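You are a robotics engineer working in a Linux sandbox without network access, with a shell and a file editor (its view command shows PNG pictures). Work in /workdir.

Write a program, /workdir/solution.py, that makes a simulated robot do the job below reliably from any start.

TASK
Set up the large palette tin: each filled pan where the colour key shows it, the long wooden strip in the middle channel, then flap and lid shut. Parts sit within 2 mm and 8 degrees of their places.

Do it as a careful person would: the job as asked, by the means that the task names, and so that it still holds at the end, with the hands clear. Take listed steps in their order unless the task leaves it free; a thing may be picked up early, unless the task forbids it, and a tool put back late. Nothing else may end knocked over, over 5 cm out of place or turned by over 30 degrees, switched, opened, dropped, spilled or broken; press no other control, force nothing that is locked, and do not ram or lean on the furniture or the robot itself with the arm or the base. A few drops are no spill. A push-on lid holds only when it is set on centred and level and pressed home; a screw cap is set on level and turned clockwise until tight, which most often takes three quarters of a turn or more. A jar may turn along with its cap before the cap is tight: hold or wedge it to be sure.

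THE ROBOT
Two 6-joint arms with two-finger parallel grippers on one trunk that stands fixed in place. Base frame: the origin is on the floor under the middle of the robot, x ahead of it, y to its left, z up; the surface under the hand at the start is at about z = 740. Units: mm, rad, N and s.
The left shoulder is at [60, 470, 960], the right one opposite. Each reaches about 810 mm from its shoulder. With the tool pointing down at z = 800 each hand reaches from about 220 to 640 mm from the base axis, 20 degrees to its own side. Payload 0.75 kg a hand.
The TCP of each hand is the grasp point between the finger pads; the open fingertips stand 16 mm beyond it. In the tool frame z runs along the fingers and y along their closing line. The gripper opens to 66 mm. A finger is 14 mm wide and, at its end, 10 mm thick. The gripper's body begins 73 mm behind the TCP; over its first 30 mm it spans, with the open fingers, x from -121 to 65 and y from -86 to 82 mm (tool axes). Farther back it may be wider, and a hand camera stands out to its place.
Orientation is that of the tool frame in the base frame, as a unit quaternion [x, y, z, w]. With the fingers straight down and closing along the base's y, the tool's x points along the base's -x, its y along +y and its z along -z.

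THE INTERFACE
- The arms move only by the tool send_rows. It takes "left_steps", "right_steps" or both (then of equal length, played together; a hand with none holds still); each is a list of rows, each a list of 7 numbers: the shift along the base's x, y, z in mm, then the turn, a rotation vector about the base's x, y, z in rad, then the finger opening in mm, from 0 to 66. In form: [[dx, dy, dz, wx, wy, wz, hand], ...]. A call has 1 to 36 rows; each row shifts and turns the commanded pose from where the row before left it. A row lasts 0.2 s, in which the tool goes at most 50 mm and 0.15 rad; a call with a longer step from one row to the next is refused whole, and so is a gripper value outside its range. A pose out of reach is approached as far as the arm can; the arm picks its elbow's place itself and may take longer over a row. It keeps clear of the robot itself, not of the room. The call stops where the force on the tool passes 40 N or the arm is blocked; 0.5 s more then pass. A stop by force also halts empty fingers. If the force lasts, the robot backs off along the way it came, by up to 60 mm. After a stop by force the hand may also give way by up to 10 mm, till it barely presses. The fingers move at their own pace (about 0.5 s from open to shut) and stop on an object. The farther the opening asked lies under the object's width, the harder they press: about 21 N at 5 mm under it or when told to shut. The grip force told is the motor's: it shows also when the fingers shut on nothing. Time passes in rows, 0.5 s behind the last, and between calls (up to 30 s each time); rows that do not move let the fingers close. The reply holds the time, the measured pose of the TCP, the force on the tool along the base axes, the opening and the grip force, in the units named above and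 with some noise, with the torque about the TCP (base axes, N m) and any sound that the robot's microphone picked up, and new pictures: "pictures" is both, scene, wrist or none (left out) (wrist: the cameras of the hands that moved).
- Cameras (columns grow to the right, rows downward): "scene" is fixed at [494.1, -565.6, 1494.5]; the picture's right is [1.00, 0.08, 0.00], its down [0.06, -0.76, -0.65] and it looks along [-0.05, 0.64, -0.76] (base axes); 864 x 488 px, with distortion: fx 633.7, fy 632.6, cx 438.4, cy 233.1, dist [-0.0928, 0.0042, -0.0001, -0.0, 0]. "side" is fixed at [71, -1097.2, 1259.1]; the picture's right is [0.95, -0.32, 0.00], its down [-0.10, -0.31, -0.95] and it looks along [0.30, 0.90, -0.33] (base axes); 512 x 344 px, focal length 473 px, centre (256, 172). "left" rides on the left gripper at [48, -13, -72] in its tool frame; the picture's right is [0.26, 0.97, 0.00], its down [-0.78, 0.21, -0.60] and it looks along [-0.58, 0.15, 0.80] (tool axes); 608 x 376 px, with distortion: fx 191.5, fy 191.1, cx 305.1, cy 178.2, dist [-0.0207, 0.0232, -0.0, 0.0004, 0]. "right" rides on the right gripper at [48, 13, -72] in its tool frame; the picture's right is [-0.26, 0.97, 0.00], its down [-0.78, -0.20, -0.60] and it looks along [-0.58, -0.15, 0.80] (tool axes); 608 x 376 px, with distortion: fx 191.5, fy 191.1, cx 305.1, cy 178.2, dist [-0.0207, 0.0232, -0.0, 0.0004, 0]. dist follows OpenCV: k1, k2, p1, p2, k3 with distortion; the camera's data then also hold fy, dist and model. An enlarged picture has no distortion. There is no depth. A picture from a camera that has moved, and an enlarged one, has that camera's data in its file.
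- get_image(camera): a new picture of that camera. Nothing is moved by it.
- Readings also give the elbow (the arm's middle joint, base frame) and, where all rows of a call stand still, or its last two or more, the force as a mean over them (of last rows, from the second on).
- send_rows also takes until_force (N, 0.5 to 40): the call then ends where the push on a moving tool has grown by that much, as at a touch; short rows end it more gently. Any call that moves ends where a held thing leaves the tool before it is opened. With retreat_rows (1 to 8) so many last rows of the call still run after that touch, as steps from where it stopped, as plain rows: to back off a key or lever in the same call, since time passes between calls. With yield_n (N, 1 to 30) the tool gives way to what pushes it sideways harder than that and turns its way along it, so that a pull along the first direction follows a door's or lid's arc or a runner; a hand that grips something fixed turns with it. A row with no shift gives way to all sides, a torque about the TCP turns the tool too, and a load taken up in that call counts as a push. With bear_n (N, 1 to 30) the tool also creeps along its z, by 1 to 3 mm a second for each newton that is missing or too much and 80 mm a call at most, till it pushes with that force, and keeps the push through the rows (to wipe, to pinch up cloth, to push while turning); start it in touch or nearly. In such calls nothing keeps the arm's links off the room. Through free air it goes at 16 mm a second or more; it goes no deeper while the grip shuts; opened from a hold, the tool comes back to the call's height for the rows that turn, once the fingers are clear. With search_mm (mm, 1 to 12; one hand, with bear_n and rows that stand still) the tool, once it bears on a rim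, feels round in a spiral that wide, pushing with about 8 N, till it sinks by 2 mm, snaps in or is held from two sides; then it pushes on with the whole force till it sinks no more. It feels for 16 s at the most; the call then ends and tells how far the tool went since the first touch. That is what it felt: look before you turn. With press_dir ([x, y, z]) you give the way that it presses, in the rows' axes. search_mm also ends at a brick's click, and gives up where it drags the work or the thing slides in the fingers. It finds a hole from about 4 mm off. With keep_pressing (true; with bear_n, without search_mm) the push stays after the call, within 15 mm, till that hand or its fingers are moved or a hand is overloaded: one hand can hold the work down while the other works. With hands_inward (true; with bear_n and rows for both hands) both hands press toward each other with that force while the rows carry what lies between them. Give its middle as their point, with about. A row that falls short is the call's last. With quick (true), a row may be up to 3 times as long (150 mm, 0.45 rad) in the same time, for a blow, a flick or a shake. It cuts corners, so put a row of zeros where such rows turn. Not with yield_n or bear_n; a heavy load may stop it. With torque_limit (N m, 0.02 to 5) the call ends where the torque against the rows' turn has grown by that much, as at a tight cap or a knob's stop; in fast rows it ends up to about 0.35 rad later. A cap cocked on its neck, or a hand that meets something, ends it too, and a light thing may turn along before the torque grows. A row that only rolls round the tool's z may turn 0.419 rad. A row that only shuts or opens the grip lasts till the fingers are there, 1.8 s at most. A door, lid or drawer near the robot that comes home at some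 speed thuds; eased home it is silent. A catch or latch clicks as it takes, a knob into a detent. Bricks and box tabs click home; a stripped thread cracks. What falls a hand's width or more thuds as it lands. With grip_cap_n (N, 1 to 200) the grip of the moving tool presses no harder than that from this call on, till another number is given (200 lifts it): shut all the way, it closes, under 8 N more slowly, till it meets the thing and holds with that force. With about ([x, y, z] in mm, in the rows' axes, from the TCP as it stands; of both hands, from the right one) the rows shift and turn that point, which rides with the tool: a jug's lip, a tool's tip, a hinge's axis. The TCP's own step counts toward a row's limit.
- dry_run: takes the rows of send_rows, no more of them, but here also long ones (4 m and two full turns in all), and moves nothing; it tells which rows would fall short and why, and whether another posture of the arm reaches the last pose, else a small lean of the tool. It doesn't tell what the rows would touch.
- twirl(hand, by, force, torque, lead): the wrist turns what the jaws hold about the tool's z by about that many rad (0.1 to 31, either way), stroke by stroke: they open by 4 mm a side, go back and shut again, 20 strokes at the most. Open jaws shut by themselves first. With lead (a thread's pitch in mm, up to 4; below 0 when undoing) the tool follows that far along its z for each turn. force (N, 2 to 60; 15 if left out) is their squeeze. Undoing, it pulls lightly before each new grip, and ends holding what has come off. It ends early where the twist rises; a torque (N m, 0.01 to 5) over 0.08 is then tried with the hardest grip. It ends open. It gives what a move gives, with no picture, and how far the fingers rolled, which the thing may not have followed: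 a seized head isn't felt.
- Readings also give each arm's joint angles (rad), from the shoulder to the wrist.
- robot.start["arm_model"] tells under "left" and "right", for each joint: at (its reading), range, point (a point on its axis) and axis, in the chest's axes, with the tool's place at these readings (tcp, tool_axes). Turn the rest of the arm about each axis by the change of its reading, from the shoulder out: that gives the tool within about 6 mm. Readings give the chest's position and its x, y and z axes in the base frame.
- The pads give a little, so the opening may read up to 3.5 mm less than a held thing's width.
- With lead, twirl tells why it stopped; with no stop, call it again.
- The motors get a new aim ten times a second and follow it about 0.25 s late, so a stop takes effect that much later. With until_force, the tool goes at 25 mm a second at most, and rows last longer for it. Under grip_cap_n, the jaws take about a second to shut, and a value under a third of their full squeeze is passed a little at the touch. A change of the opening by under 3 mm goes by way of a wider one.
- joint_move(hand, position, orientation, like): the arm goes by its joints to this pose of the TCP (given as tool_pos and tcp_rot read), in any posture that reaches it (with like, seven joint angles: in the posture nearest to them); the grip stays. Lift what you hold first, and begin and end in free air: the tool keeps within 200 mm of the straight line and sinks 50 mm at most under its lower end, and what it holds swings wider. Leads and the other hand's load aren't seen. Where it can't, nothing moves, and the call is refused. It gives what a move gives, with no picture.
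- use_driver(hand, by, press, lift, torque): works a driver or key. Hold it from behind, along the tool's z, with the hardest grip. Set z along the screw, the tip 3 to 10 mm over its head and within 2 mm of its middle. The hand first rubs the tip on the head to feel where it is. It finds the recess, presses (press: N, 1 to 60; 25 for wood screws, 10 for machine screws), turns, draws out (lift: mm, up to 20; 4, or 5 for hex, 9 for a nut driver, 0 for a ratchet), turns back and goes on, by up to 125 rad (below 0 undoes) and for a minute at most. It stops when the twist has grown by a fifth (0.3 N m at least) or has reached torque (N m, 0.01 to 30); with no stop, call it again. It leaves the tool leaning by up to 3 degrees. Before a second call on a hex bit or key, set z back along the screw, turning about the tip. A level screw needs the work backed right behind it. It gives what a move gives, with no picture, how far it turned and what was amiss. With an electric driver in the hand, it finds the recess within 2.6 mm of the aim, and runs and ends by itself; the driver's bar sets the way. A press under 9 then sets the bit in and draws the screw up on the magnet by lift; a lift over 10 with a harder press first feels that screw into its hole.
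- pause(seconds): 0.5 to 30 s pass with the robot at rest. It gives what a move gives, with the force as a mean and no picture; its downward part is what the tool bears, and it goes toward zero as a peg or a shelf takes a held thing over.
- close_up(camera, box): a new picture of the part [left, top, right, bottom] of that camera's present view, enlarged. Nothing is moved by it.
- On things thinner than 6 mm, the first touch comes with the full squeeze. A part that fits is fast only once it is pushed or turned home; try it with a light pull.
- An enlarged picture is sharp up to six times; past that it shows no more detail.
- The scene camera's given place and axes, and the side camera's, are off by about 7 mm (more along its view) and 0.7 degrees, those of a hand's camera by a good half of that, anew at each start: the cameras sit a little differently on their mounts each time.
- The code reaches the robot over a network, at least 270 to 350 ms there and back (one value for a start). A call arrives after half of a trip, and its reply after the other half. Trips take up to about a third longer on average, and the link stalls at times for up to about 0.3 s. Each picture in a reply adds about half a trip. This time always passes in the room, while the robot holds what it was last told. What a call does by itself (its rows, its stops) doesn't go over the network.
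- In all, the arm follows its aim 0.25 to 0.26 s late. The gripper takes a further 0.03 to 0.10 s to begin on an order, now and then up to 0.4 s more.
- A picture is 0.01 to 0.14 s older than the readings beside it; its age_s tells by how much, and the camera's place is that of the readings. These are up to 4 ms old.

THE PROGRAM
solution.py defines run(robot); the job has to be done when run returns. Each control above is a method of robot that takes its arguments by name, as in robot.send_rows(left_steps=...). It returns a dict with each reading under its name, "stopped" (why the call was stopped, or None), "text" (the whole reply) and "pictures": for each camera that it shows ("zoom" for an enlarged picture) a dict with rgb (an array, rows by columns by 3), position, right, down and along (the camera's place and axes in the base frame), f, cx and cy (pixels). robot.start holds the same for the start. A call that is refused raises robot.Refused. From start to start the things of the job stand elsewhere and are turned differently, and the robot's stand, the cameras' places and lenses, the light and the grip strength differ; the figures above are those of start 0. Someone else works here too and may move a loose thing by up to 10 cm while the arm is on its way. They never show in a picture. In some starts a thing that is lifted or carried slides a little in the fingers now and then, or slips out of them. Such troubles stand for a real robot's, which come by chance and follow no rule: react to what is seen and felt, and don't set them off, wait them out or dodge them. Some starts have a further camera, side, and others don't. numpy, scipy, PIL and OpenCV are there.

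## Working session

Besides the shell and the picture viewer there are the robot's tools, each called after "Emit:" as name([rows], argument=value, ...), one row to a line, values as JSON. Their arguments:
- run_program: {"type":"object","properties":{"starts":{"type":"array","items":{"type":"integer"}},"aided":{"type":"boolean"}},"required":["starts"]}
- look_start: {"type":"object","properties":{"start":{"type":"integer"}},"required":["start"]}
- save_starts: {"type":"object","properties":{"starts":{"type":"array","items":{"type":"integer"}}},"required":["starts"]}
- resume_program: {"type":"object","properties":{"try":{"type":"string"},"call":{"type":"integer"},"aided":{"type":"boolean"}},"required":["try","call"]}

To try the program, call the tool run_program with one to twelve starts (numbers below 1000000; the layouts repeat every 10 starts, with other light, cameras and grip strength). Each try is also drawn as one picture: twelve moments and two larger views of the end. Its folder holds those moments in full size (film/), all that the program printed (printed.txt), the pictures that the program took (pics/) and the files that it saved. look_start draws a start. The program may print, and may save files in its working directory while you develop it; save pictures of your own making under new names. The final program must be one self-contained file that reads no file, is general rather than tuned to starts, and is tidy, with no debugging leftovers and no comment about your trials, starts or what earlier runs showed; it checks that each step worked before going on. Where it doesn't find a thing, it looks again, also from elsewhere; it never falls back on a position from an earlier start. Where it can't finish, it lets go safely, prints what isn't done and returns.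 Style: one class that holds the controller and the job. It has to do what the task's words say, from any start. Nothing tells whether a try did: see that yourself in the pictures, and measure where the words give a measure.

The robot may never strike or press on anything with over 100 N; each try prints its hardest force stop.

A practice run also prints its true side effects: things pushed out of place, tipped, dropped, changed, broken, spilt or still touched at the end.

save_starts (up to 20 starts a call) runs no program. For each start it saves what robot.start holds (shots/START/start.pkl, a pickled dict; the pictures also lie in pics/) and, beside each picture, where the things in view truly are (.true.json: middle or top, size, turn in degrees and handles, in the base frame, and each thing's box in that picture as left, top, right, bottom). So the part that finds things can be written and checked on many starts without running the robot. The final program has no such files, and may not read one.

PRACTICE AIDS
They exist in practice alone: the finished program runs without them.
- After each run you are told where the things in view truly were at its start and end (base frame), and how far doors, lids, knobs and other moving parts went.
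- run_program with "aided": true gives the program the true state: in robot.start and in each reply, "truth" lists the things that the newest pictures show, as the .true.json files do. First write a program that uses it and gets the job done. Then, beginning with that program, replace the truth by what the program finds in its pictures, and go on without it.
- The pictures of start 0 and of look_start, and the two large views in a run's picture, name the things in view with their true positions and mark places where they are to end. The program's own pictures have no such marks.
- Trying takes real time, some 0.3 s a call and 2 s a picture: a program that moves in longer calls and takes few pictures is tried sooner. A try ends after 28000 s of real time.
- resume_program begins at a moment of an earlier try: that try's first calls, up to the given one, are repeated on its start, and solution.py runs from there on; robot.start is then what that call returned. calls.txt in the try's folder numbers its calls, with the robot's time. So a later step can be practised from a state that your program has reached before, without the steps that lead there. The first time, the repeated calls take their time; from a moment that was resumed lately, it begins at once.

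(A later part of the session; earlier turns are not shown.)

```bash
cd /workdir; cat src/p3_models* src/p4_motion*
```

```text
# The tin's frame: origin on the table under its middle, x toward the open lid, z up (mm).
FLOOR, RIM, PITCH, ROW = 2.3, 16.0, 21.53, 25.0
SLOTS = [flat_pose(x, k * PITCH, FLOOR, 0) for x in (-ROW, ROW) for k in range(3, -4, -1)]
SEATS = {**dict(enumerate(SLOTS)), "strip": flat_pose(0, 0, FLOOR, 0)}
SWATCHES = np.array([(x, k * 19.88, 8.2) for x in (89.25, 131.4) for k in range(3, -4, -1)])
# Half sizes of the loose parts. Their frames lie in the middle of their undersides, x across the tin.
PAN, STRIP, PART_HEIGHT = (15.0, 9.5), (7.5, 74.0), 10.0
# Hinged leaves as they lie open: hinge (x, z), the side they lie on, and the corners of their boxes.
LEAVES = {
    "flap": SimpleNamespace(hinge=(-49.0, 17.0), side=-1, low=(-145, -78.6, 16.2), high=(-49, 78.6, 17.3)),
    "lid": SimpleNamespace(hinge=(52.4, 16.0), side=1, low=(52.7, -83, 7.3), high=(157.6, 83, 16)),
}
# A leaf's angle is zero as it lies open; these are its angles standing by itself and lying shut.
UPRIGHT, SHUT = np.radians(96), np.pi
# The middle between the fingers' ends, in the tool frame: of the pads, which touch, and of the tips, which show.
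FINGERTIP, FINGER_POINT = np.array([0.3, 0.0, 15.4]), np.array([2.7, 0.0, 17.5])
PAD_HALF_WIDTH, PAD_THICKNESS = 7.0, 10.3
# A finger's sections: from and to how far behind its end, half its width and its thickness there.
FINGER_SECTIONS = ((0, 18, PAD_HALF_WIDTH, PAD_THICKNESS), (18, 36, 14, 16), (36, 60, 22, 26))


def swing(name, angle):
    """The motion, in the tin's frame, of a leaf that is raised by an angle from lying open."""
    leaf = LEAVES[name]
    hinge = pose(position=(leaf.hinge[0], 0, leaf.hinge[1]))
    return hinge @ pose(ry(-leaf.side * angle)) @ inverse(hinge)


def part_box(t, half):
    return t, np.array([-half[0], -half[1], 0]), np.array([*half, PART_HEIGHT])


def moved(t, boxes):
    return [(t @ box, low, high) for box, low, high in boxes]


def corners(box):
    t, low, high = box
    return apply(t, list(product(*zip(low, high))))


def distance_to(box, points):
    """How near the nearest of these points is to a box, along the box's axes."""
    t, low, high = box
    local = (points - t[:3, 3]) @ t[:3, :3]
    return np.maximum(low - local, local - high).max(axis=1).min(initial=np.inf)


def separation(these, those):
    """How far the nearest of these boxes is from those, along the best parting axis; below zero they overlap."""
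    def stacked(boxes):
        t, low, high = (np.array(column, float) for column in zip(*boxes))
        axes = t[:, :3, :3].transpose(0, 2, 1)
        return t[:, :3, 3] + np.einsum("ni,nij->nj", (low + high) / 2, axes), axes, (high - low) / 2

    (a, a_axes, a_half), (b, b_axes, b_half) = stacked(these), stacked(those)
    rough = (np.abs(a[:, None] - b) - np.einsum("ni,nij->nj", a_half, np.abs(a_axes))[:, None]
             - np.einsum("ni,nij->nj", b_half, np.abs(b_axes))).max(axis=2)
    i, j = np.nonzero(rough <= max(rough.min(), 12))
    crossed = np.cross(a_axes[i, :, None], b_axes[j, None]).reshape(-1, 9, 3)
    ways = np.concatenate([a_axes[i], b_axes[j], crossed / (np.linalg.norm(crossed, axis=2, keepdims=True) + 1e-6)], 1)
    spans = np.concatenate([a_axes[i] * a_half[i, :, None], b_axes[j] * b_half[j, :, None]], axis=1)
    gaps = np.abs(np.einsum("nki,ni->nk", ways, a[i] - b[j])) - np.abs(ways @ spans.transpose(0, 2, 1)).sum(axis=2)
    return gaps.max(axis=1).min()


def body_model(step=3.0):
    """The edges of the tin's two ends, outside."""
    edges = np.concatenate([faced(outline(51.85, 83, 8, 16, step), 1), faced(outline(51.95, 83.1, 8, 15.75, step), -1)])
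    return edges[np.abs(edges[:, 2, 1]) > 0.6]


def tray_model(step=3.0):
    """The edges inside the tin: its walls, the lid's hinge, and the feet of the ribs round the places."""
    walls = np.concatenate([faced(flipped(outline(50.3, 81.4, 6.1, 14.85, step)), -1),
                            faced(flipped(outline(49.9, 81.05, 6.1, 15.05, step)), 1)])
    rows = [walls[walls[:, 2, 0] > -0.6]]
    for s in (-1, 1):
        for y in (np.arange(6) - 2.5) * 23.88:
            rows.append(segment((52.33 + s * 1.12, y - 4, 16.1), (52.33 + s * 1.12, y + 4, 16.1), (s, 0, 0), step))
            rows.append(segment((52, y + s * 6.18, 16.1), (52.6, y + s * 6.18, 16.1), (0, s, 0), step))
        for x, y, _ in (slot[:3, 3] for slot in SLOTS):
            rib, rail, channel = y + s * 9.61, x + s * 15.07, np.sign(x) * 7.6
            rows.append(segment((x - 13, rib, 2.45), (x + 13, rib, 2.45), (0, -s, 0), step, (0, -s, 0)))
            rows.append(segment((rail, y - 8, 2.45), (rail, y + 8, 2.45), (-s, 0, 0), step, (-s, 0, 0)))
            if s * x > 0:
                rows.append(segment((channel, y - 8, 2.45), (channel, y + 8, 2.45), (-s, 0, 0), step, (-s, 0, 0)))
    return np.concatenate(rows)


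def leaf_models(step=3.0):
    """The edges of the leaves that can be told as they lie flat, by name and angle."""
    flap, shut = outline(48, 78.6, 8.8, 17.1, step, -97), outline(48, 78.6, 8.8, 17.9, step, -1)
    flap = [flap[flap[:, 0, 0] < -58]]
    for start, end in ((-69, -60), (-30, 30), (60, 69)):
        flap.append(segment((-48.9, start, 17.1), (-48.9, end, 17.1), (-1, 0, 0), step))
    lid = np.concatenate([faced(outline(52.5, 83.1, 8.4, 15.9, step, 105.15), 1),
                          faced(outline(52.65, 83.3, 8.4, 15, step, 105.15), -1)])
    lid = [lid[lid[:, 0, 0] > 55]]
    for s, (x, y, z) in product((-1, 1), SWATCHES):
        lid.append(segment((x + s * 12.5, y - 7, z), (x + s * 12.5, y + 7, z), (s, 0, 0), 2 * step))
        lid.append(segment((x - 10, y + s * 8.76, z), (x + 10, y + s * 8.76, z), (0, s, 0), 2 * step))
    shut = [shut[shut[:, 0, 0] > 42], faced(shut[np.abs(shut[:, 0, 0]) < 40], -1),
            segment((-51.9, -72, 16), (-51.9, 72, 16), (1, 0, 0), step)]
    return {("flap", 0.0): np.concatenate(flap), ("flap", SHUT): np.concatenate(shut), ("lid", 0.0): np.concatenate(lid)}


def straight(edges):
    return edges[np.abs(edges[:, 2]).max(axis=1) > 0.99]


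def pan_model(step=1.0):
    """A pan's edges: the outside of its white rim, and the inside against the paint."""
    return straight(np.concatenate([
        faced(outline(14.9, 9.4, 1.5, 10, step), 1), faced(outline(15, 9.5, 1.5, 9.8, step), -1),
        faced(flipped(outline(13.75, 8.25, 1.2, 9.6, step)), -1), faced(flipped(outline(13.85, 8.35, 1.2, 10, step)), 1)]))


def strip_model(step=2.0):
    """The outline of the strip's top, and the foot of the sides that show."""
    return straight(np.concatenate([outline(*STRIP, 0.8, 9.9, step), faced(outline(*STRIP, 0.8, 0.1, step), -1)]))


def finger_model(gap):
    """The open fingers' silhouettes as the hand's own camera sees them, in the tool frame."""
    rows = []
    for s in (-1, 1):
        def at(x, y, back):
            return FINGER_POINT + (x, s * (gap / 2 + 0.25 + y), -back)
        rows += [segment(at(5.37, 1.71, 1), at(9.74, 10.63, 22), (0, s, 0), 1.0),
                 segment(at(4.2, 0, 0), at(-4.2, 0, 0), (0, -s, 0), 0.8),
                 segment(at(-5.37, 0.04, 1), at(-9.74, 0.88, 22), (0, -s, 0), 1.0)]
    return np.concatenate(rows)


def finger_points(gap, backs):
    """Corners of each finger's cross-sections at these distances from its end, in the tool frame."""
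    return np.array([[FINGER_POINT + (x * min(5.2 + 0.3 * back, 22), s * (gap / 2 + y * (1.5 + 0.43 * back)), -back)
                      for back in backs for x in (-1, 1) for y in (0, 1)] for s in (-1, 1)])


def finger_boxes(t, gap):
    """The room that the fingers take up, with the tool at this pose."""
    return [(t, FINGERTIP + (-wide, gap / 2 if s > 0 else -gap / 2 - thick, -back),
             FINGERTIP + (wide, gap / 2 + thick if s > 0 else -gap / 2, -front))
            for front, back, wide, thick in FINGER_SECTIONS for s in (-1, 1)]


def tray(low, high, wall, floor):
    """The boxes of a tray's four walls and its floor."""
    (x, y, z), (u, v, w) = low, high
    return [(np.eye(4), np.array(a), np.array(b)) for a, b in (
        (low, (x + wall, v, w)), (low, (u, y + wall, w)), ((u - wall, y, z), high), ((x, v - wall, z), high),
        (low, (u, v, floor)))]


BODY_EDGES, TRAY_EDGES, LEAF_EDGES = body_model(), tray_model(), leaf_models()
PART_EDGES = {PAN: pan_model(), STRIP: strip_model()}
RIMS = {half: np.concatenate([outline(*half, 0.5, z, 6)[:, 0] for z in (0, PART_HEIGHT)]) for half in (PAN, STRIP)}
TIN_BODY = (np.eye(4), np.array([-52, -83, 0]), np.array([52, 83, RIM]))
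*TIN_WALLS, TIN_RIBS = tray(*TIN_BODY[1:], 2, 6.5)
LID_TRAY = tray(LEAVES["lid"].low, LEAVES["lid"].high, 1.5, 8.0)
# Points on the gripper's body: the finger rail, its housing, the camera, the box opposite to it, the wrist.
BODY = np.concatenate([segment((x, y * s, z), (u, v * s, w), UP, 11)[:, 0]
                       for s in (-1, 1) for (x, y, z), (u, v, w) in (
    ((24, 0, -73), (24, 90, -73)), ((-24, 0, -73), (-24, 90, -73)), ((-29, 85, -73), (29, 85, -73)),
    ((24, 85, -70), (24, 85, -105)), ((-24, 85, -70), (-24, 85, -105)), ((30, 55, -73), (37, 15, -73)),
    ((-30, 55, -73), (-37, 15, -73)), ((46, 24, -60), (68, 24, -77)), ((50, 0, -63), (50, 24, -63)),
    ((64, 0, -74), (64, 24, -74)), ((64, 24, -74), (45, 45, -215)), ((-111, 24, -74), (-50, 20, -108)),
    ((-106, 0, -77), (-106, 24, -77)), ((-106, 24, -77), (-127, 24, -123)), ((-125, 24, -118), (-45, 45, -215)))])


def body_clear(t, boxes, margin=0):
    """Whether the gripper's body, with the tool at this pose, keeps off those of the boxes that stand up."""
    body = apply(t, BODY)
    return all(distance_to(box, body) > max(7, margin) for box in boxes if abs(box[0][2, 2]) < 0.95)


def cover(view, points, margin):
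    """Mark the outline of these points as not to be measured."""
    p = in_camera(view, points)
    pixels = view.f * p[:, :2] / np.maximum(p[:, 2:], 1) + view.centre
    hull = cv2.convexHull(np.clip(pixels, -5000, 5000).round().astype(np.int32))
    cv2.fillConvexPoly(view.free, hull, 0)
    cv2.polylines(view.free, [hull], True, 0, max(1, round(2 * margin * view.f / 100)))


def top_view(view, z, centre, half, scale):
    """The picture laid out on a level plane (scale mm a pixel; x along columns, y along rows), and its mask."""
    steps = np.arange(-half, half + scale / 2, scale)
    x, y = np.meshgrid(centre[0] + steps, centre[1] + steps)
    points = np.dstack([x, y, np.full_like(x, z)])
    shrink = scale * view.f / np.linalg.norm(view.camera[:3, 3] - (*centre[:2], z))
    image = cv2.GaussianBlur(view.rgb, (0, 0), 0.4 * shrink) if shrink > 1.5 else view.rgb
    return SimpleNamespace(rgb=sample(image, project(view, points)), valid=in_sight(view, points), x=x, y=y, z=z,
                           scale=scale)


def peaks(rating, count):
    """The rows and columns of the highest peaks above zero."""
    cells = np.argwhere((rating > 0) & (rating >= cv2.dilate(rating, np.ones((9, 9)))))
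    return cells[np.argsort(-rating[tuple(cells.T)])[:count]]


def best_places(top, layers, score, angles, count, apart):
    """The best (score, level pose) of a pattern in a top view.

    score(band) rates every place, where band(layer, x, y, half_x, half_y) is the mean of a layer over a
    rectangle in the pattern's own frame.
    """
    size = top.x.shape[0]
    middle, found = (size - 1) / 2, []
    for angle in angles:
        warp = cv2.getRotationMatrix2D((middle, middle), np.degrees(angle), 1)
        turned = [cv2.warpAffine(layer.astype(np.float32), warp, (size, size)) for layer in layers]
        means = {}

        def band(layer, x, y, half_x, half_y):
            key = (layer, 2 * round(half_x / top.scale) + 1, 2 * round(half_y / top.scale) + 1)
            if key not in means:
                means[key] = cv2.blur(turned[layer], key[1:], borderType=cv2.BORDER_CONSTANT)
            shift = np.float32([[1, 0, -x / top.scale], [0, 1, -y / top.scale]])
            return cv2.warpAffine(means[key], shift, (size, size))

        rating = score(band)
        for row, column in peaks(rating, count):
            offset = rz(angle) @ (column - middle, row - middle, 0) * top.scale
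            found.append((rating[row, column], top.x.mean() + offset[0], top.y.mean() + offset[1], angle))
    kept = []
    for rating, x, y, angle in sorted(found, reverse=True):
        if len(kept) < count and all(np.hypot(x - t[0, 3], y - t[1, 3]) > apart for _, t in kept):
            kept.append((rating, flat_pose(x, y, top.z, angle)))
    return kept


def tin_places(top):
    """Likely places of the open tin: white flap, grey tray and the lid's two bands of colours."""
    pale = np.log(top.rgb.min(axis=2) + 20)
    colour = (top.rgb.max(axis=2) - top.rgb.min(axis=2)) / (top.rgb.max(axis=2) + 20)

    def score(band):
        def mean(layer, *rectangle):
            return band(layer, *rectangle) / np.maximum(band(2, *rectangle), 0.05)
        flap, tray = (-97, 0, 42, 72), (0, 0, 46, 76)
        beside = [(-97, 90, 42, 6), (-97, -90, 42, 6), (-156, 0, 6, 72), (0, 94, 46, 6), (0, -94, 46, 6)]
        paint = mean(1, 89, 0, 9, 60) + mean(1, 131, 0, 9, 60) - 2 * mean(1, 110, 0, 4, 60)
        contrast = sum(band(2, *b) * (mean(0, *flap) - mean(0, *b) + mean(1, *b)) for b in beside) / 5
        seen = np.minimum(band(2, *flap), band(2, *tray)) > 0.3
        return seen * (contrast + band(2, 110, 0, 30, 60) * paint - 3 * mean(1, *flap) - mean(1, *tray)
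                       + np.minimum(mean(0, *flap) - mean(0, *tray), 0.15))

    layers = [pale * top.valid, colour * top.valid, top.valid]
    return best_places(top, layers, score, np.radians(np.arange(0, 360, 6)), 5, 10)


def edge_places(view, t, edges, reach, turn):
    """The level poses, within a reach and a turn of the tin's pose t, at which its edges meet the most in a view."""
    eye, scale = view.camera[:3, 3], 1.2 + reach / 130
    top, span = top_view(view, t[2, 3] + RIM, t[:3, 3], 200 + reach, scale), round(reach / scale)
    pale, valid = np.log(top.rgb.min(axis=2) + 20), cv2.erode(top.valid.astype(np.uint8), np.ones((3, 3)))
    slope_y, slope_x = np.gradient(cv2.GaussianBlur(pale, (0, 0), 0.6)) * valid
    turned = [t @ flat_pose(0, 0, 0, yaw) for yaw in np.arange(-turn, turn + 0.01, 0.022)]
    ratings = np.zeros((len(turned), 2 * span + 1, 2 * span + 1))
    for t, rating in zip(turned, ratings):
        points, _, bright, _ = placed(t, edges).transpose(1, 0, 2)
        points = eye + (points - eye) * (top.z - eye[2]) / (points[:, 2:] - eye[2])
        cells = np.round((points[:, :2] - (top.x[0, 0], top.y[0, 0])) / scale).astype(int)
        for (column, row), (u, v, _) in zip(cells, bright):
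            window = np.s_[row - span:row + span + 1, column - span:column + span + 1]
            rating += np.clip(u * slope_x[window] + v * slope_y[window], -0.04, 0.1)
    return [shifted(turned[ratings[:, row, column].argmax()], scale * np.array([column - span, row - span, 0]))
            for row, column in peaks(ratings.max(axis=0), 3)]


def pan_places(top):
< truncated lines 278-441 >
...inal):
    """Ways to hold a part, the plainest first: to seat it in the tin, or else just to move it."""
    leans = (0, -7, 7, -14, 14, -20, 20, 26) + (() if final else (32, 38, 43))
    ways = [SimpleNamespace(hold=grip(turn, np.radians(lean), SHALLOW if final else DEEP, share * length), half=half,
                            width=2 * width, lean=lean, cost=(lean / 25) ** 2 + 6 * share ** 2)
            for turn, length, width in ((0, *half), (np.pi / 2, *half[::-1])) if 2 * width < OPEN
            for lean in leans for share in (0, 0.25, -0.25, 0.5, -0.5)]
    return sorted(ways, key=lambda way: way.cost)


def over(t):
    """The pose above this one at which the tool hovers."""
    return shifted(t, (0, 0, max(HOVER - t[2, 3], 20)))


def on_table(t):
    """Whether a part at this pose lies flat on the table."""
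    return t[2, 3] < TABLE + 2 and t[2, 2] > 0.995


def camera_pose(picture):
    """The camera's pose as the readings give it."""
    u, _, v = np.linalg.svd(np.array([picture["right"], picture["down"], picture["along"]], float).T)
    return pose(u @ v, picture["position"])


class PaletteJob:
    """Fills the palette tin and shuts it. Poses are true ones: readings corrected by the calibration."""

    def __init__(self, robot):
        self.robot = robot
        self.reading = robot.start
        chest = np.array(robot.start["chest position"], float)
        self.shoulder = {hand: chest + robot.start["arm_model"][hand]["point"][1] for hand in HANDS}
        self.aim = {hand: self.read_pose(hand) for hand in HANDS}
        self.gap = {hand: OPEN for hand in HANDS}
        # How far each joint's command leads it while it moves backward and forward.
        self.lag = {hand: np.array([JOINT_SAG - JOINT_BAND, JOINT_SAG + JOINT_BAND]) for hand in HANDS}
        self.lens = {hand: robot.start["pictures"][hand] for hand in HANDS}
        self.nominal_mount = {hand: inverse(self.aim[hand]) @ camera_pose(self.lens[hand]) for hand in HANDS}
        # Calibration: joint offsets and camera mount of each arm, then x, y and yaw of each stand of the tin.
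        self.state = np.zeros(24)
        self.doubt = np.diag(np.r_[ARM_DOUBT, ARM_DOUBT] ** 2)
        self.sightings = []
        self.card_foot = NEAREST_CARD
        self.angle = {name: 0.0 for name in LEAVES}
        self.key = {}
        self.ground = np.full(GROUND.shape, np.nan)
        self.bare = np.zeros(GROUND.shape[:2], bool)
        self.loose = []
        self.seated = {}
        self.held = {hand: None for hand in HANDS}
        self.attempts = Counter()
        self.clicked = False

    # ---- Where things are -------------------------------------------------------------------------

    def read_pose(self, hand):
        return pose(Rotation.from_quat(self.reading[hand + "_tcp_rot"]).as_matrix(), self.reading[hand + "_tool_pos"])

    def motors(self, hand):
        return joints_for(self.shoulder[hand], self.read_pose(hand))

    @staticmethod
    def part(hand):
        """Where an arm's numbers lie in the calibration."""
        return np.arange(12) + 12 * HANDS.index(hand)

    def tool(self, hand, motors=None, state=None):
        state = self.state if state is None else state
        motors = self.motors(hand) if motors is None else motors
        return forward(self.shoulder[hand], motors + state[self.part(hand)[:6]])

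    def motors_for(self, hand, t):
        return joints_for(self.shoulder[hand], t) - self.state[self.part(hand)[:6]]

    def mount(self, hand, state=None):
        numbers = (self.state if state is None else state)[self.part(hand)[6:]]
        return self.nominal_mount[hand] @ pose(rot(numbers[3:]), numbers[:3])

    def camera(self, hand, motors=None, state=None):
        return self.tool(hand, motors, state) @ self.mount(hand, state)

    @property
    def stands(self):
        """In how many places the tin has been seen to stand."""
        return (len(self.state) - 24) // 3

    def tin(self, state=None, stand=-1):
        x, y, yaw = (self.state if state is None else state)[24:].reshape(-1, 3)[stand]
        return flat_pose(x, y, TABLE, yaw)

    def leaf_box(self, name, angle=None):
        """A leaf's box in the tin's frame."""
        leaf = LEAVES[name]
        return swing(name, self.angle[name] if angle is None else angle), np.array(leaf.low), np.array(leaf.high)

    def tin_boxes(self):
        """The tin's walls, its leaves and the parts seated in it, in its frame."""
        lid = [(swing("lid", self.angle["lid"]), low, high) for _, low, high in LID_TRAY]
        seated = [part_box(SEATS[place], thing.half) for place, thing in self.seated.items()]
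        return TIN_WALLS + [self.leaf_box("flap")] + lid + seated

    def obstacles(self, without=None):
        boxes = moved(self.tin(), self.tin_boxes() + [TIN_RIBS]) if self.stands else []
        return boxes + [part_box(thing.pose, thing.half) for thing in self.loose if thing is not without]

    def in_tin(self, t, margin=0):
        """Whether a pose lies over the tin's tray or its open lid."""
        x, y, _ = apply(inverse(self.tin()), t[:3, 3])
        return abs(y) < 83 + margin and -52 - margin < x < 158 + margin

    def nearest(self, point):
        """The hand that is best placed to reach a point."""
        return min(HANDS, key=lambda hand: np.linalg.norm(point - self.shoulder[hand]) + 40 * self.parked(hand))

    def parked(self, hand):
        return np.linalg.norm(self.tool(hand)[:3, 3] - PARKED[hand][:3, 3]) < 40

    def bearing(self, hand, point):
        """The heading from a hand's shoulder to a point."""
        return np.arctan2(*(point - self.shoulder[hand])[1::-1])

    # ---- What the arms can do ---------------------------------------------------------------------

    def reachable(self, hand, t):
        return in_range(self.motors_for(hand, t))

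    def room_clear(self, t, gap, lowest=BODY_HEIGHT):
        """Whether a hand at this pose keeps off the table, the robot's deck and the standing colour key."""
        body = apply(t, BODY)
        x, _, z = np.vstack([body, apply(t, finger_points(gap, (0, 60)).reshape(-1, 3))]).T
        return (body[:, 2].min() > TABLE + lowest
                and not np.any((x < DECK[0]) & (z < DECK[1]))
                and np.all(x < self.card_foot + CARD_LEAN * (z - TABLE) - 8))

    @staticmethod
    def things_clear(t, gap, boxes, margin, load=None):
        """Whether the hand, and the part that it holds, keep a margin from these boxes."""
        moving = finger_boxes(t, gap) + ([part_box(t @ load.hold, load.half)] if load else [])
        return not boxes or (separation(moving, boxes) >= margin and body_clear(t, boxes, margin))

    def line(self, hand, start, end, step=28.0):
        """Poses from start to end: the wrist goes straight, and the TCP's height changes evenly."""
        shoulder = self.shoulder[hand]
        a, b = joints_for(shoulder, start), joints_for(shoulder, end)
        wrists = [t[:3, 3] - HAND * t[:3, 2] for t in (start, end)]

        def at(u):
            t = forward(shoulder, a + u * (b - a))
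            t[:3, 3] = (1 - u) * wrists[0] + u * wrists[1] + HAND * t[:3, 2]
            t[2, 3] = (1 - u) * start[2, 3] + u * end[2, 3]
            return t

        probes = [at(u) for u in np.linspace(0, 1, 7)]
        steps = np.array([difference(q, p) for p, q in zip(probes, probes[1:])])
        count = 6 * max(np.linalg.norm(steps[:, :3], axis=1).max() / step,
                        np.linalg.norm(steps[:, 3:], axis=1).max() / 0.135)
        count = max(1, int(np.ceil(count)))
        return [at(u) for u in np.arange(1, count + 1) / count]

    def route(self, hand, end):
        """Poses that take the hand up, across and down to a pose; None if no way is found."""
        start, load, boxes = self.tool(hand), self.held[hand], self.obstacles()
        gap = max(self.gap[hand], self.reading[hand + "_finger_gap"])
        if np.abs(difference(end, start) * (1, 1, 0, 80, 80, 80)).max() < 8:
            return self.line(hand, start, end, 12) if self.reachable(hand, end) else None

        def raised(t, z):
            return shifted(t, (0, 0, max(0.0, z - t[2, 3])))

        def drawn_in(t, amount):
            toward = unit((np.array([330.0, self.shoulder[hand][1] * 0.4, t[2, 3]]) - t[:3, 3]) + 1e-6)
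            return shifted(t, amount * toward)

        for height, inward in ((0, 0), (12, 0), (6, 40), (12, 90), (45, 0), (45, 90), (90, 0), (90, 90), (140, 150)):
            a, b = raised(start, CROSSING + height), raised(end, CROSSING + height)
            stops = [a, drawn_in(a, inward), drawn_in(b, inward), b] if inward else [a, b]
            across = [t for p, q in zip(stops, stops[1:]) for t in self.line(hand, p, q, 20)]
            if all(self.reachable(hand, t) for t in across + [end]) and all(
                    self.room_clear(t, gap) and self.things_clear(t, gap, boxes, 18, load) for t in across[:-1]):
                stops = [start] + stops + [end]
                return [t for p, q in zip(stops, stops[1:]) if np.abs(difference(q, p)).max() > 1e-3
                        for t in self.line(hand, p, q, 28 if np.hypot(*(q - p)[:2, 3]) > 1 else 14)]
        return None

    # ---- Moving -----------------------------------------------------------------------------------

    def anchor(self, hand, t):
        """Set the commanded pose outright, so that later rows start from a known pose."""
        self.reading = self.robot.joint_move(hand=hand, position=t[:3, 3].tolist(),
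                                             orientation=Rotation.from_matrix(t[:3, :3]).as_quat().tolist())
        self.aim[hand] = t

    def command(self, hand, aims, gaps=(), **options):
        """Play these commanded joint angles (and gaps), a row each. Returns whether the call ran to its end."""
        rows = []
        for index, aim in enumerate(aims):
            self.gap[hand] = gaps[index] if index < len(gaps) else self.gap[hand]
            t = forward(self.shoulder[hand], aim)
            step = difference(t, self.aim[hand])
            count = int(max(np.linalg.norm(step[:3]) / 49, np.linalg.norm(step[3:]) / 0.148)) + 1
            rows += [[*(step / count), float(self.gap[hand])]] * count
            self.aim[hand] = t
        for first in range(0, len(rows), 36):
            self.reading = self.robot.send_rows(**{hand + "_steps": rows[first:first + 36]}, **options)
            self.clicked = self.clicked or "click" in self.reading["text"]
            if self.reading["stopped"] or "out of reach" in self.reading["text"]:
                self.aim[hand] = self.read_pose(hand)
                self.reading = self.robot.send_rows(**{hand + "_steps": [[0, 0, 12, 0, 0, 0, self.gap[hand]]] * 3})
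                self.anchor(hand, self.read_pose(hand))
                return False
        return True

    def commanded(self, hand):
        return joints_for(self.shoulder[hand], self.aim[hand])

    def follow(self, hand, path, rest=1, gaps=()):
        """Take the joints along a path, each commanded ahead by its friction and sag."""
        previous = self.motors(hand)
        lead = self.commanded(hand) - previous
        backward, ahead = self.lag[hand]
        aims, way = [], np.zeros(6)
        for q in path:
            moving = np.abs(q - previous) > 5e-4
            way = np.where(moving, q - previous, way)
            wanted = np.where(moving, np.where(q > previous, ahead, backward), lead)
            if not aims and np.abs(wanted - lead).max() > 0.012:
                aims.append(previous + lead + 0.75 * (wanted - lead))
            lead, previous = wanted, q
            aims.append(q + lead)
        done = self.command(hand, aims + aims[-1:] * rest, [self.gap[hand]] * (len(aims) - len(path)) + list(gaps))
        if done and len(path) > 2:
            lead, last = self.commanded(hand) - self.motors(hand), path[-1] - path[-3]
            for side, sign in enumerate((-1, 1)):
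                clear = (sign * last > 0.008) & (np.abs(lead - self.lag[hand][side]) < 0.02)
                self.lag[hand][side] += 0.2 * clear * (lead - self.lag[hand][side])
        return done

    def go(self, hand, end, step=28.0, rest=1):
        """Move straight to a pose."""
        return self.follow(hand, [self.motors_for(hand, t) for t in self.line(hand, self.tool(hand), end, step)], rest)

    def travel(self, hand, end):
        """Move to a pose round what is in the way."""
        other = HANDS[1 - HANDS.index(hand)]
        if not self.parked(other):
            self.park(other)
        path = self.route(hand, end)
        return path is not None and self.follow(hand, [self.motors_for(hand, t) for t in path], rest=2)

    def park(self, hand):
        path = self.route(hand, PARKED[hand])
        if path is None or not self.follow(hand, [self.motors_for(hand, t) for t in path]):
            raise RuntimeError(f"the {hand} hand found no clear way back")

    def set_gap(self, hand, gap, **options):
        self.gap[hand] = gap
        self.command(hand, [self.commanded(hand)] * 2, **options)
        return self.reading[hand + "_finger_gap"]

    def settle(self, hand, target, points, tolerance, tries=14):
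        """Bring points of the tool to where the target pose has them, within (level, height) tolerances.

        The joints stick and slip, so the same short approach from above is repeated until one ends well.
        """
        goal = self.motors_for(hand, target)
        downward = goal - self.motors_for(hand, shifted(target, (0, 0, 5)))
        run = RUN_UP * np.r_[1, 1, 1, np.where(downward[3:] < 0, -1, 1)]
        backward, ahead = self.lag[hand]
        coming, going = np.where(run > 0, ahead, backward), np.where(run > 0, backward, ahead)
        for attempt in range(tries):
            start = goal - run + going
            if not self.command(hand, [start, start] + [goal - u * run + coming for u in (0.7, 0.42, 0.18, 0, 0, 0)]):
                return False
            miss = np.atleast_2d(apply(self.tool(hand), points) - apply(target, points))
            ease = 1 + max(0, attempt - 5) / 6
            if np.all(np.c_[np.hypot(*miss.T[:2]), np.abs(miss[:, 2])] < ease * np.array(tolerance)):
                return True
            coming = coming + (goal - self.motors(hand)) / (attempt + 1.6)
        return False

    def sink(self, hand, point, depth):
        """After settle, lower a point of the tool a short way, moving as few joints as can be."""
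        t, origins, axes = arm_frames(self.shoulder[hand], self.motors(hand) + self.state[self.part(hand)[:6]])
        used = [1, 3, 4, 5]
        jacobian = np.c_[np.cross(axes, apply(t, point) - origins), 25 * axes][used].T
        change = np.zeros(6)
        change[used] = np.linalg.lstsq(jacobian, (0, 0, -depth, 0, 0, 0), rcond=None)[0]
        start, count = self.commanded(hand), max(2, round(depth / 2.5))
        return self.command(hand, [start + change * min(1, k / count) for k in range(1, count + 3)])
```

```bash
cd /workdir; sed -n 275,460p src/p3_models.py
```

```text
def pan_places(top):
    """Likely places of pans: a white rim that stands out on all four sides."""
    pale = np.log(top.rgb.min(axis=2) + 20)

    def score(band):
        weakest, outward = np.inf, 0
        for x, y, half_x, half_y in ((1, 0, 0, 6), (-1, 0, 0, 6), (0, 1, 10, 0), (0, -1, 10, 0)):
            inner, rim, outer = (band(0, x * (14.4 + d), y * (8.9 + d), half_x, half_y) for d in (-2.5, 0, 2.5))
            weakest = np.minimum(weakest, rim - np.minimum(inner, outer))
            outward = outward + (rim - outer) / 4
        return (band(1, 0, 0, 15, 10) > 0.97) * (np.minimum(weakest, outward) - 0.06)

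    return best_places(top, [pale, top.valid], score, np.radians(np.arange(0, 180, 7.5)), 30, 12)


def wooden(rgb):
    red, green, blue = np.moveaxis(rgb + 10, -1, 0)
    return (red > 1.3 * blue) & (green > 0.6 * red) & (green < 0.92 * red)


def strip_places(top):
    """Likely places of the strip: a bar of wood's colour with none round it, partly out of sight if need be."""
    wood = wooden(top.rgb) & top.valid

    def score(band):
        inside = np.minimum.reduce([band(1, 0, y, 5, 11) for y in (-60, -30, 0, 30, 60)])
        beside = band(0, 20, 0, 2, 70) + band(0, -20, 0, 2, 70) + band(0, 0, 87, 5, 3) + band(0, 0, -87, 5, 3)
        return inside - 2 * beside + 0.6 * band(0, 0, 0, 9, 78) - 0.8

    return best_places(top, [wood, wood | ~top.valid], score, np.radians(np.arange(0, 180, 3)), 3, 20)


def paint_places(top, wanted):
    """Likely places of a pan with paint of this tint, whatever it lies on."""
    pale = top.rgb.min(axis=2)
    white = top.rgb[pale >= np.percentile(pale, 97)].mean(axis=0) + 1
    likeness = np.exp(-np.linalg.norm(tint(top.rgb, white) - wanted, axis=2) / 25) * top.valid

    def score(band):
        around = [band(0, *side) for side in ((17, 0, 1, 7), (-17, 0, 1, 7), (0, 11.5, 12, 1), (0, -11.5, 12, 1))]
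        return np.minimum(band(0, 6, 0, 6, 6), band(0, -6, 0, 6, 6)) - sum(around) / 4

    return best_places(top, [likeness], score, np.radians(np.arange(0, 180, 10)), 4, 8)


def colour_at(view, t, half_x, half_y):
    """Median colour of a flat patch round a pose, or None if it is out of sight."""
    x, y = np.meshgrid(np.linspace(-half_x, half_x, 15), np.linspace(-half_y, half_y, 15))
    points = apply(t, np.dstack([x, y, 0 * x]))
    free = in_sight(view, points)
    return np.median(sample(view.rgb, project(view, points))[free], axis=0) if free.mean() > 0.5 else None


def tint(colour, white):
    """A paint's colour against a white beside it, in CIE Lab with lightness weighted down."""
    share = np.clip(0.9 * colour / white, 0, 1).astype(np.float32)
    return cv2.cvtColor(share.reshape(1, -1, 3), cv2.COLOR_RGB2Lab).reshape(share.shape) * (0.7, 1, 1)


def pan_tint(view, t):
    """The tint of the paint in a pan at this pose, or None if it is out of sight."""
    paint = colour_at(view, t @ pose(position=(0, 0, 9.4)), 10.5, 5.5)
    rim = apply(t, outline(14.4, 8.9, 1.2, PART_HEIGHT, 1.0)[None, :, 0])
    whites = sample(view.rgb, project(view, rim))[in_sight(view, rim)]
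    if paint is None or len(whites) < 20:
        return None
    return tint(paint, whites[np.argsort(whites.min(axis=1))[len(whites) * 2 // 3:]].mean(axis=0))


def resembles(view, fit, thing):
    """Whether a fit is clear enough to be this part, and of its colour as far as that shows."""
    if thing.half == STRIP:
        colour = colour_at(view, fit.pose @ pose(position=(0, 0, PART_HEIGHT)), 4, 60)
        return fit.share > 0.55 and (colour is None or wooden(colour))
    colour, white = pan_tint(view, fit.pose), thing.tint[0] - np.hypot(*thing.tint[1:]) > 46
    return fit.share > (0.45 if white else 0.62) and (colour is None or np.linalg.norm(colour - thing.tint) < SAME_TINT)


def fit_part(views, half, guess, spread, reaches, boxes=()):
    """Fit a pan or the strip, which these boxes may partly hide."""
    near = [box for box in moved(inverse(guess), boxes) if distance_to(box, RIMS[half]) < 25]
    return fit_pose(views, lambda eye: showing(PART_EDGES[half], eye, near), guess, spread, reaches,
                    "pale" if half == PAN else "warm")


def share_met(view, t, edges):
    """The share of these edges that a view shows, with their object at a pose."""
    return fit_pose([view], lambda eye: showing(edges, eye), t, (0.5, 0.5, 0.5, 0.002, 0.002, 0.002), (1, 0.6)).share


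def standing_angle(view, tin, name):
    """The angle at which the outline of a standing leaf meets the most edges in a view."""
    leaf = LEAVES[name]
    (near, _, _), (far, side, _) = leaf.low, leaf.high
    rim = np.concatenate([outline((far - near) / 2, side, 8.5, z, 4, (near + far) / 2)
                          for z in (leaf.low[2], leaf.high[2])])
    rim = rim[np.abs(rim[:, 0, 0] - leaf.hinge[0]) > 15]

    def score(angle):
        usable, _, _, slopes = edge_slopes(view, placed(tin @ swing(name, angle), rim), 2, "pale")
        met = np.minimum(np.abs(slopes).max(axis=1) / 0.06, 1)[usable].sum() / max(usable.sum(), 30)
        return met - 0.5 * (angle - np.pi / 2) ** 2

    return max(np.radians(np.arange(55, 126, 1.5)), key=score)


def square(t, half_x, half_y):
    """The corners of a rectangle round a pose."""
    return apply(t, [(x, y, 0) for x in (-half_x, half_x) for y in (-half_y, half_y)])


# The cells of the map of the table.
GROUND_CELL = 4.0
GROUND = np.dstack(np.broadcast_arrays(*np.meshgrid(np.arange(150, 800, GROUND_CELL),
                                                    np.arange(-600, 600, GROUND_CELL)), TABLE))
# The middle of the part of a hand's picture that the fingers leave free.
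SIGHT = unit((0, -0.55, 1))
# How far apart two measurements of one paint's tint may lie.
SAME_TINT = 30.0
# What the calibrated arm's model still misses in the camera's place (mm) and turn (rad).
WOBBLE = np.array([0.35, 0.35, 0.35, 0.002, 0.002, 0.002])


def grip(turn, lean, depth, along=0.0):
    """A part's pose in the tool frame, for a tool of this heading and lean whose pads reach so deep down it."""
    axes = tool_axes(turn, lean)
    middle = rz(turn) @ (along + 4 * np.sin(lean), 0, PART_HEIGHT - depth + PAD_HALF_WIDTH * abs(np.sin(lean)))
    return inverse(pose(axes, middle - axes @ FINGERTIP))


def both_ways(t):
    return t, t @ flat_pose(0, 0, 0, np.pi)


def straddle(name, way, angle, depth, least_gap, resting):
    """The tool's pose in the tin's frame, and its gap, with a leaf's side edge between the open fingers.

    As resting goes from 0 to 1, the edge goes from midway between them to lying on the lower one.
    """
    leaf, turned = LEAVES[name], swing(name, angle)
    outward = leaf.side * swing(name, np.pi / 2 + way.roll * (angle - np.pi / 2))[:3, 0]
    along = way.flip * unit(outward - way.axis * (outward @ way.axis))
    axes = np.c_[along, np.cross(way.axis, along), way.axis]
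    under, upper = (leaf.low[2], leaf.high[2])[::1 if angle < np.pi / 2 else -1]
    edge = apply(turned, (leaf.hinge[0] + leaf.side * way.radius, way.side * leaf.high[1], under))
    slab = np.stack(np.meshgrid(np.arange(-30, 31, 2), -way.side * np.arange(40), (0, upper - under)), axis=-1)
    x, y, z = (slab.reshape(-1, 3) @ turned[:3, :3].T @ axes).T
    upward = np.sign(axes[2, 1]) or 1
    between = upward * y[(z < depth) & (np.abs(x) < PAD_HALF_WIDTH + 0.3 * np.maximum(depth - z - 6, 0))]
    gap = max(least_gap, 4 * np.ceil((np.ptp(between) + 12 + 22 * max(0, abs(angle - np.pi / 2) - 0.4)) / 4))
    middle = between.min() + (resting * gap + (1 - resting) * np.ptp(between)) / 2
    return pose(axes, edge + axes @ ((0, upward * middle, depth) - FINGERTIP)), gap


def pinch(way, angle, tilt):
    """The tool's pose in the tin's frame with the lid's side wall between the pads, tilted about the hinge."""
    leaf = LEAVES["lid"]
    axes = rot((-way.side * way.lean, 0, 0)) @ ry(angle - tilt) @ tool_axes(way.heading, 0)
    lowest = SWATCHES[0, 2] + 1.5 + PAD_HALF_WIDTH * abs(axes[2, 0])
    tip = (leaf.hinge[0] + way.radius, way.side * (leaf.high[1] - 0.7), lowest)
    return swing("lid", angle) @ pose(axes, tip - axes @ FINGERTIP)


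@cache
def grips(half, final):
    """Ways to hold a part, the plainest first: to seat it in the tin, or else just to move it."""
    leans = (0, -7, 7, -14, 14, -20, 20, 26) + (() if final else (32, 38, 43))
    ways = [SimpleNamespace(hold=grip(turn, np.radians(lean), SHALLOW if final else DEEP, share * length), half=half,
                            width=2 * width, lean=lean, cost=(lean / 25) ** 2 + 6 * share ** 2)
            for turn, length, width in ((0, *half), (np.pi / 2, *half[::-1])) if 2 * width < OPEN
            for lean in leans for share in (0, 0.25, -0.25, 0.5, -0.5)]
    return sorted(ways, key=lambda way: way.cost)


def over(t):
    """The pose above this one at which the tool hovers."""
    return shifted(t, (0, 0, max(HOVER - t[2, 3], 20)))


def on_table(t):
    """Whether a part at this pose lies flat on the table."""
    return t[2, 3] < TABLE + 2 and t[2, 2] > 0.995
```

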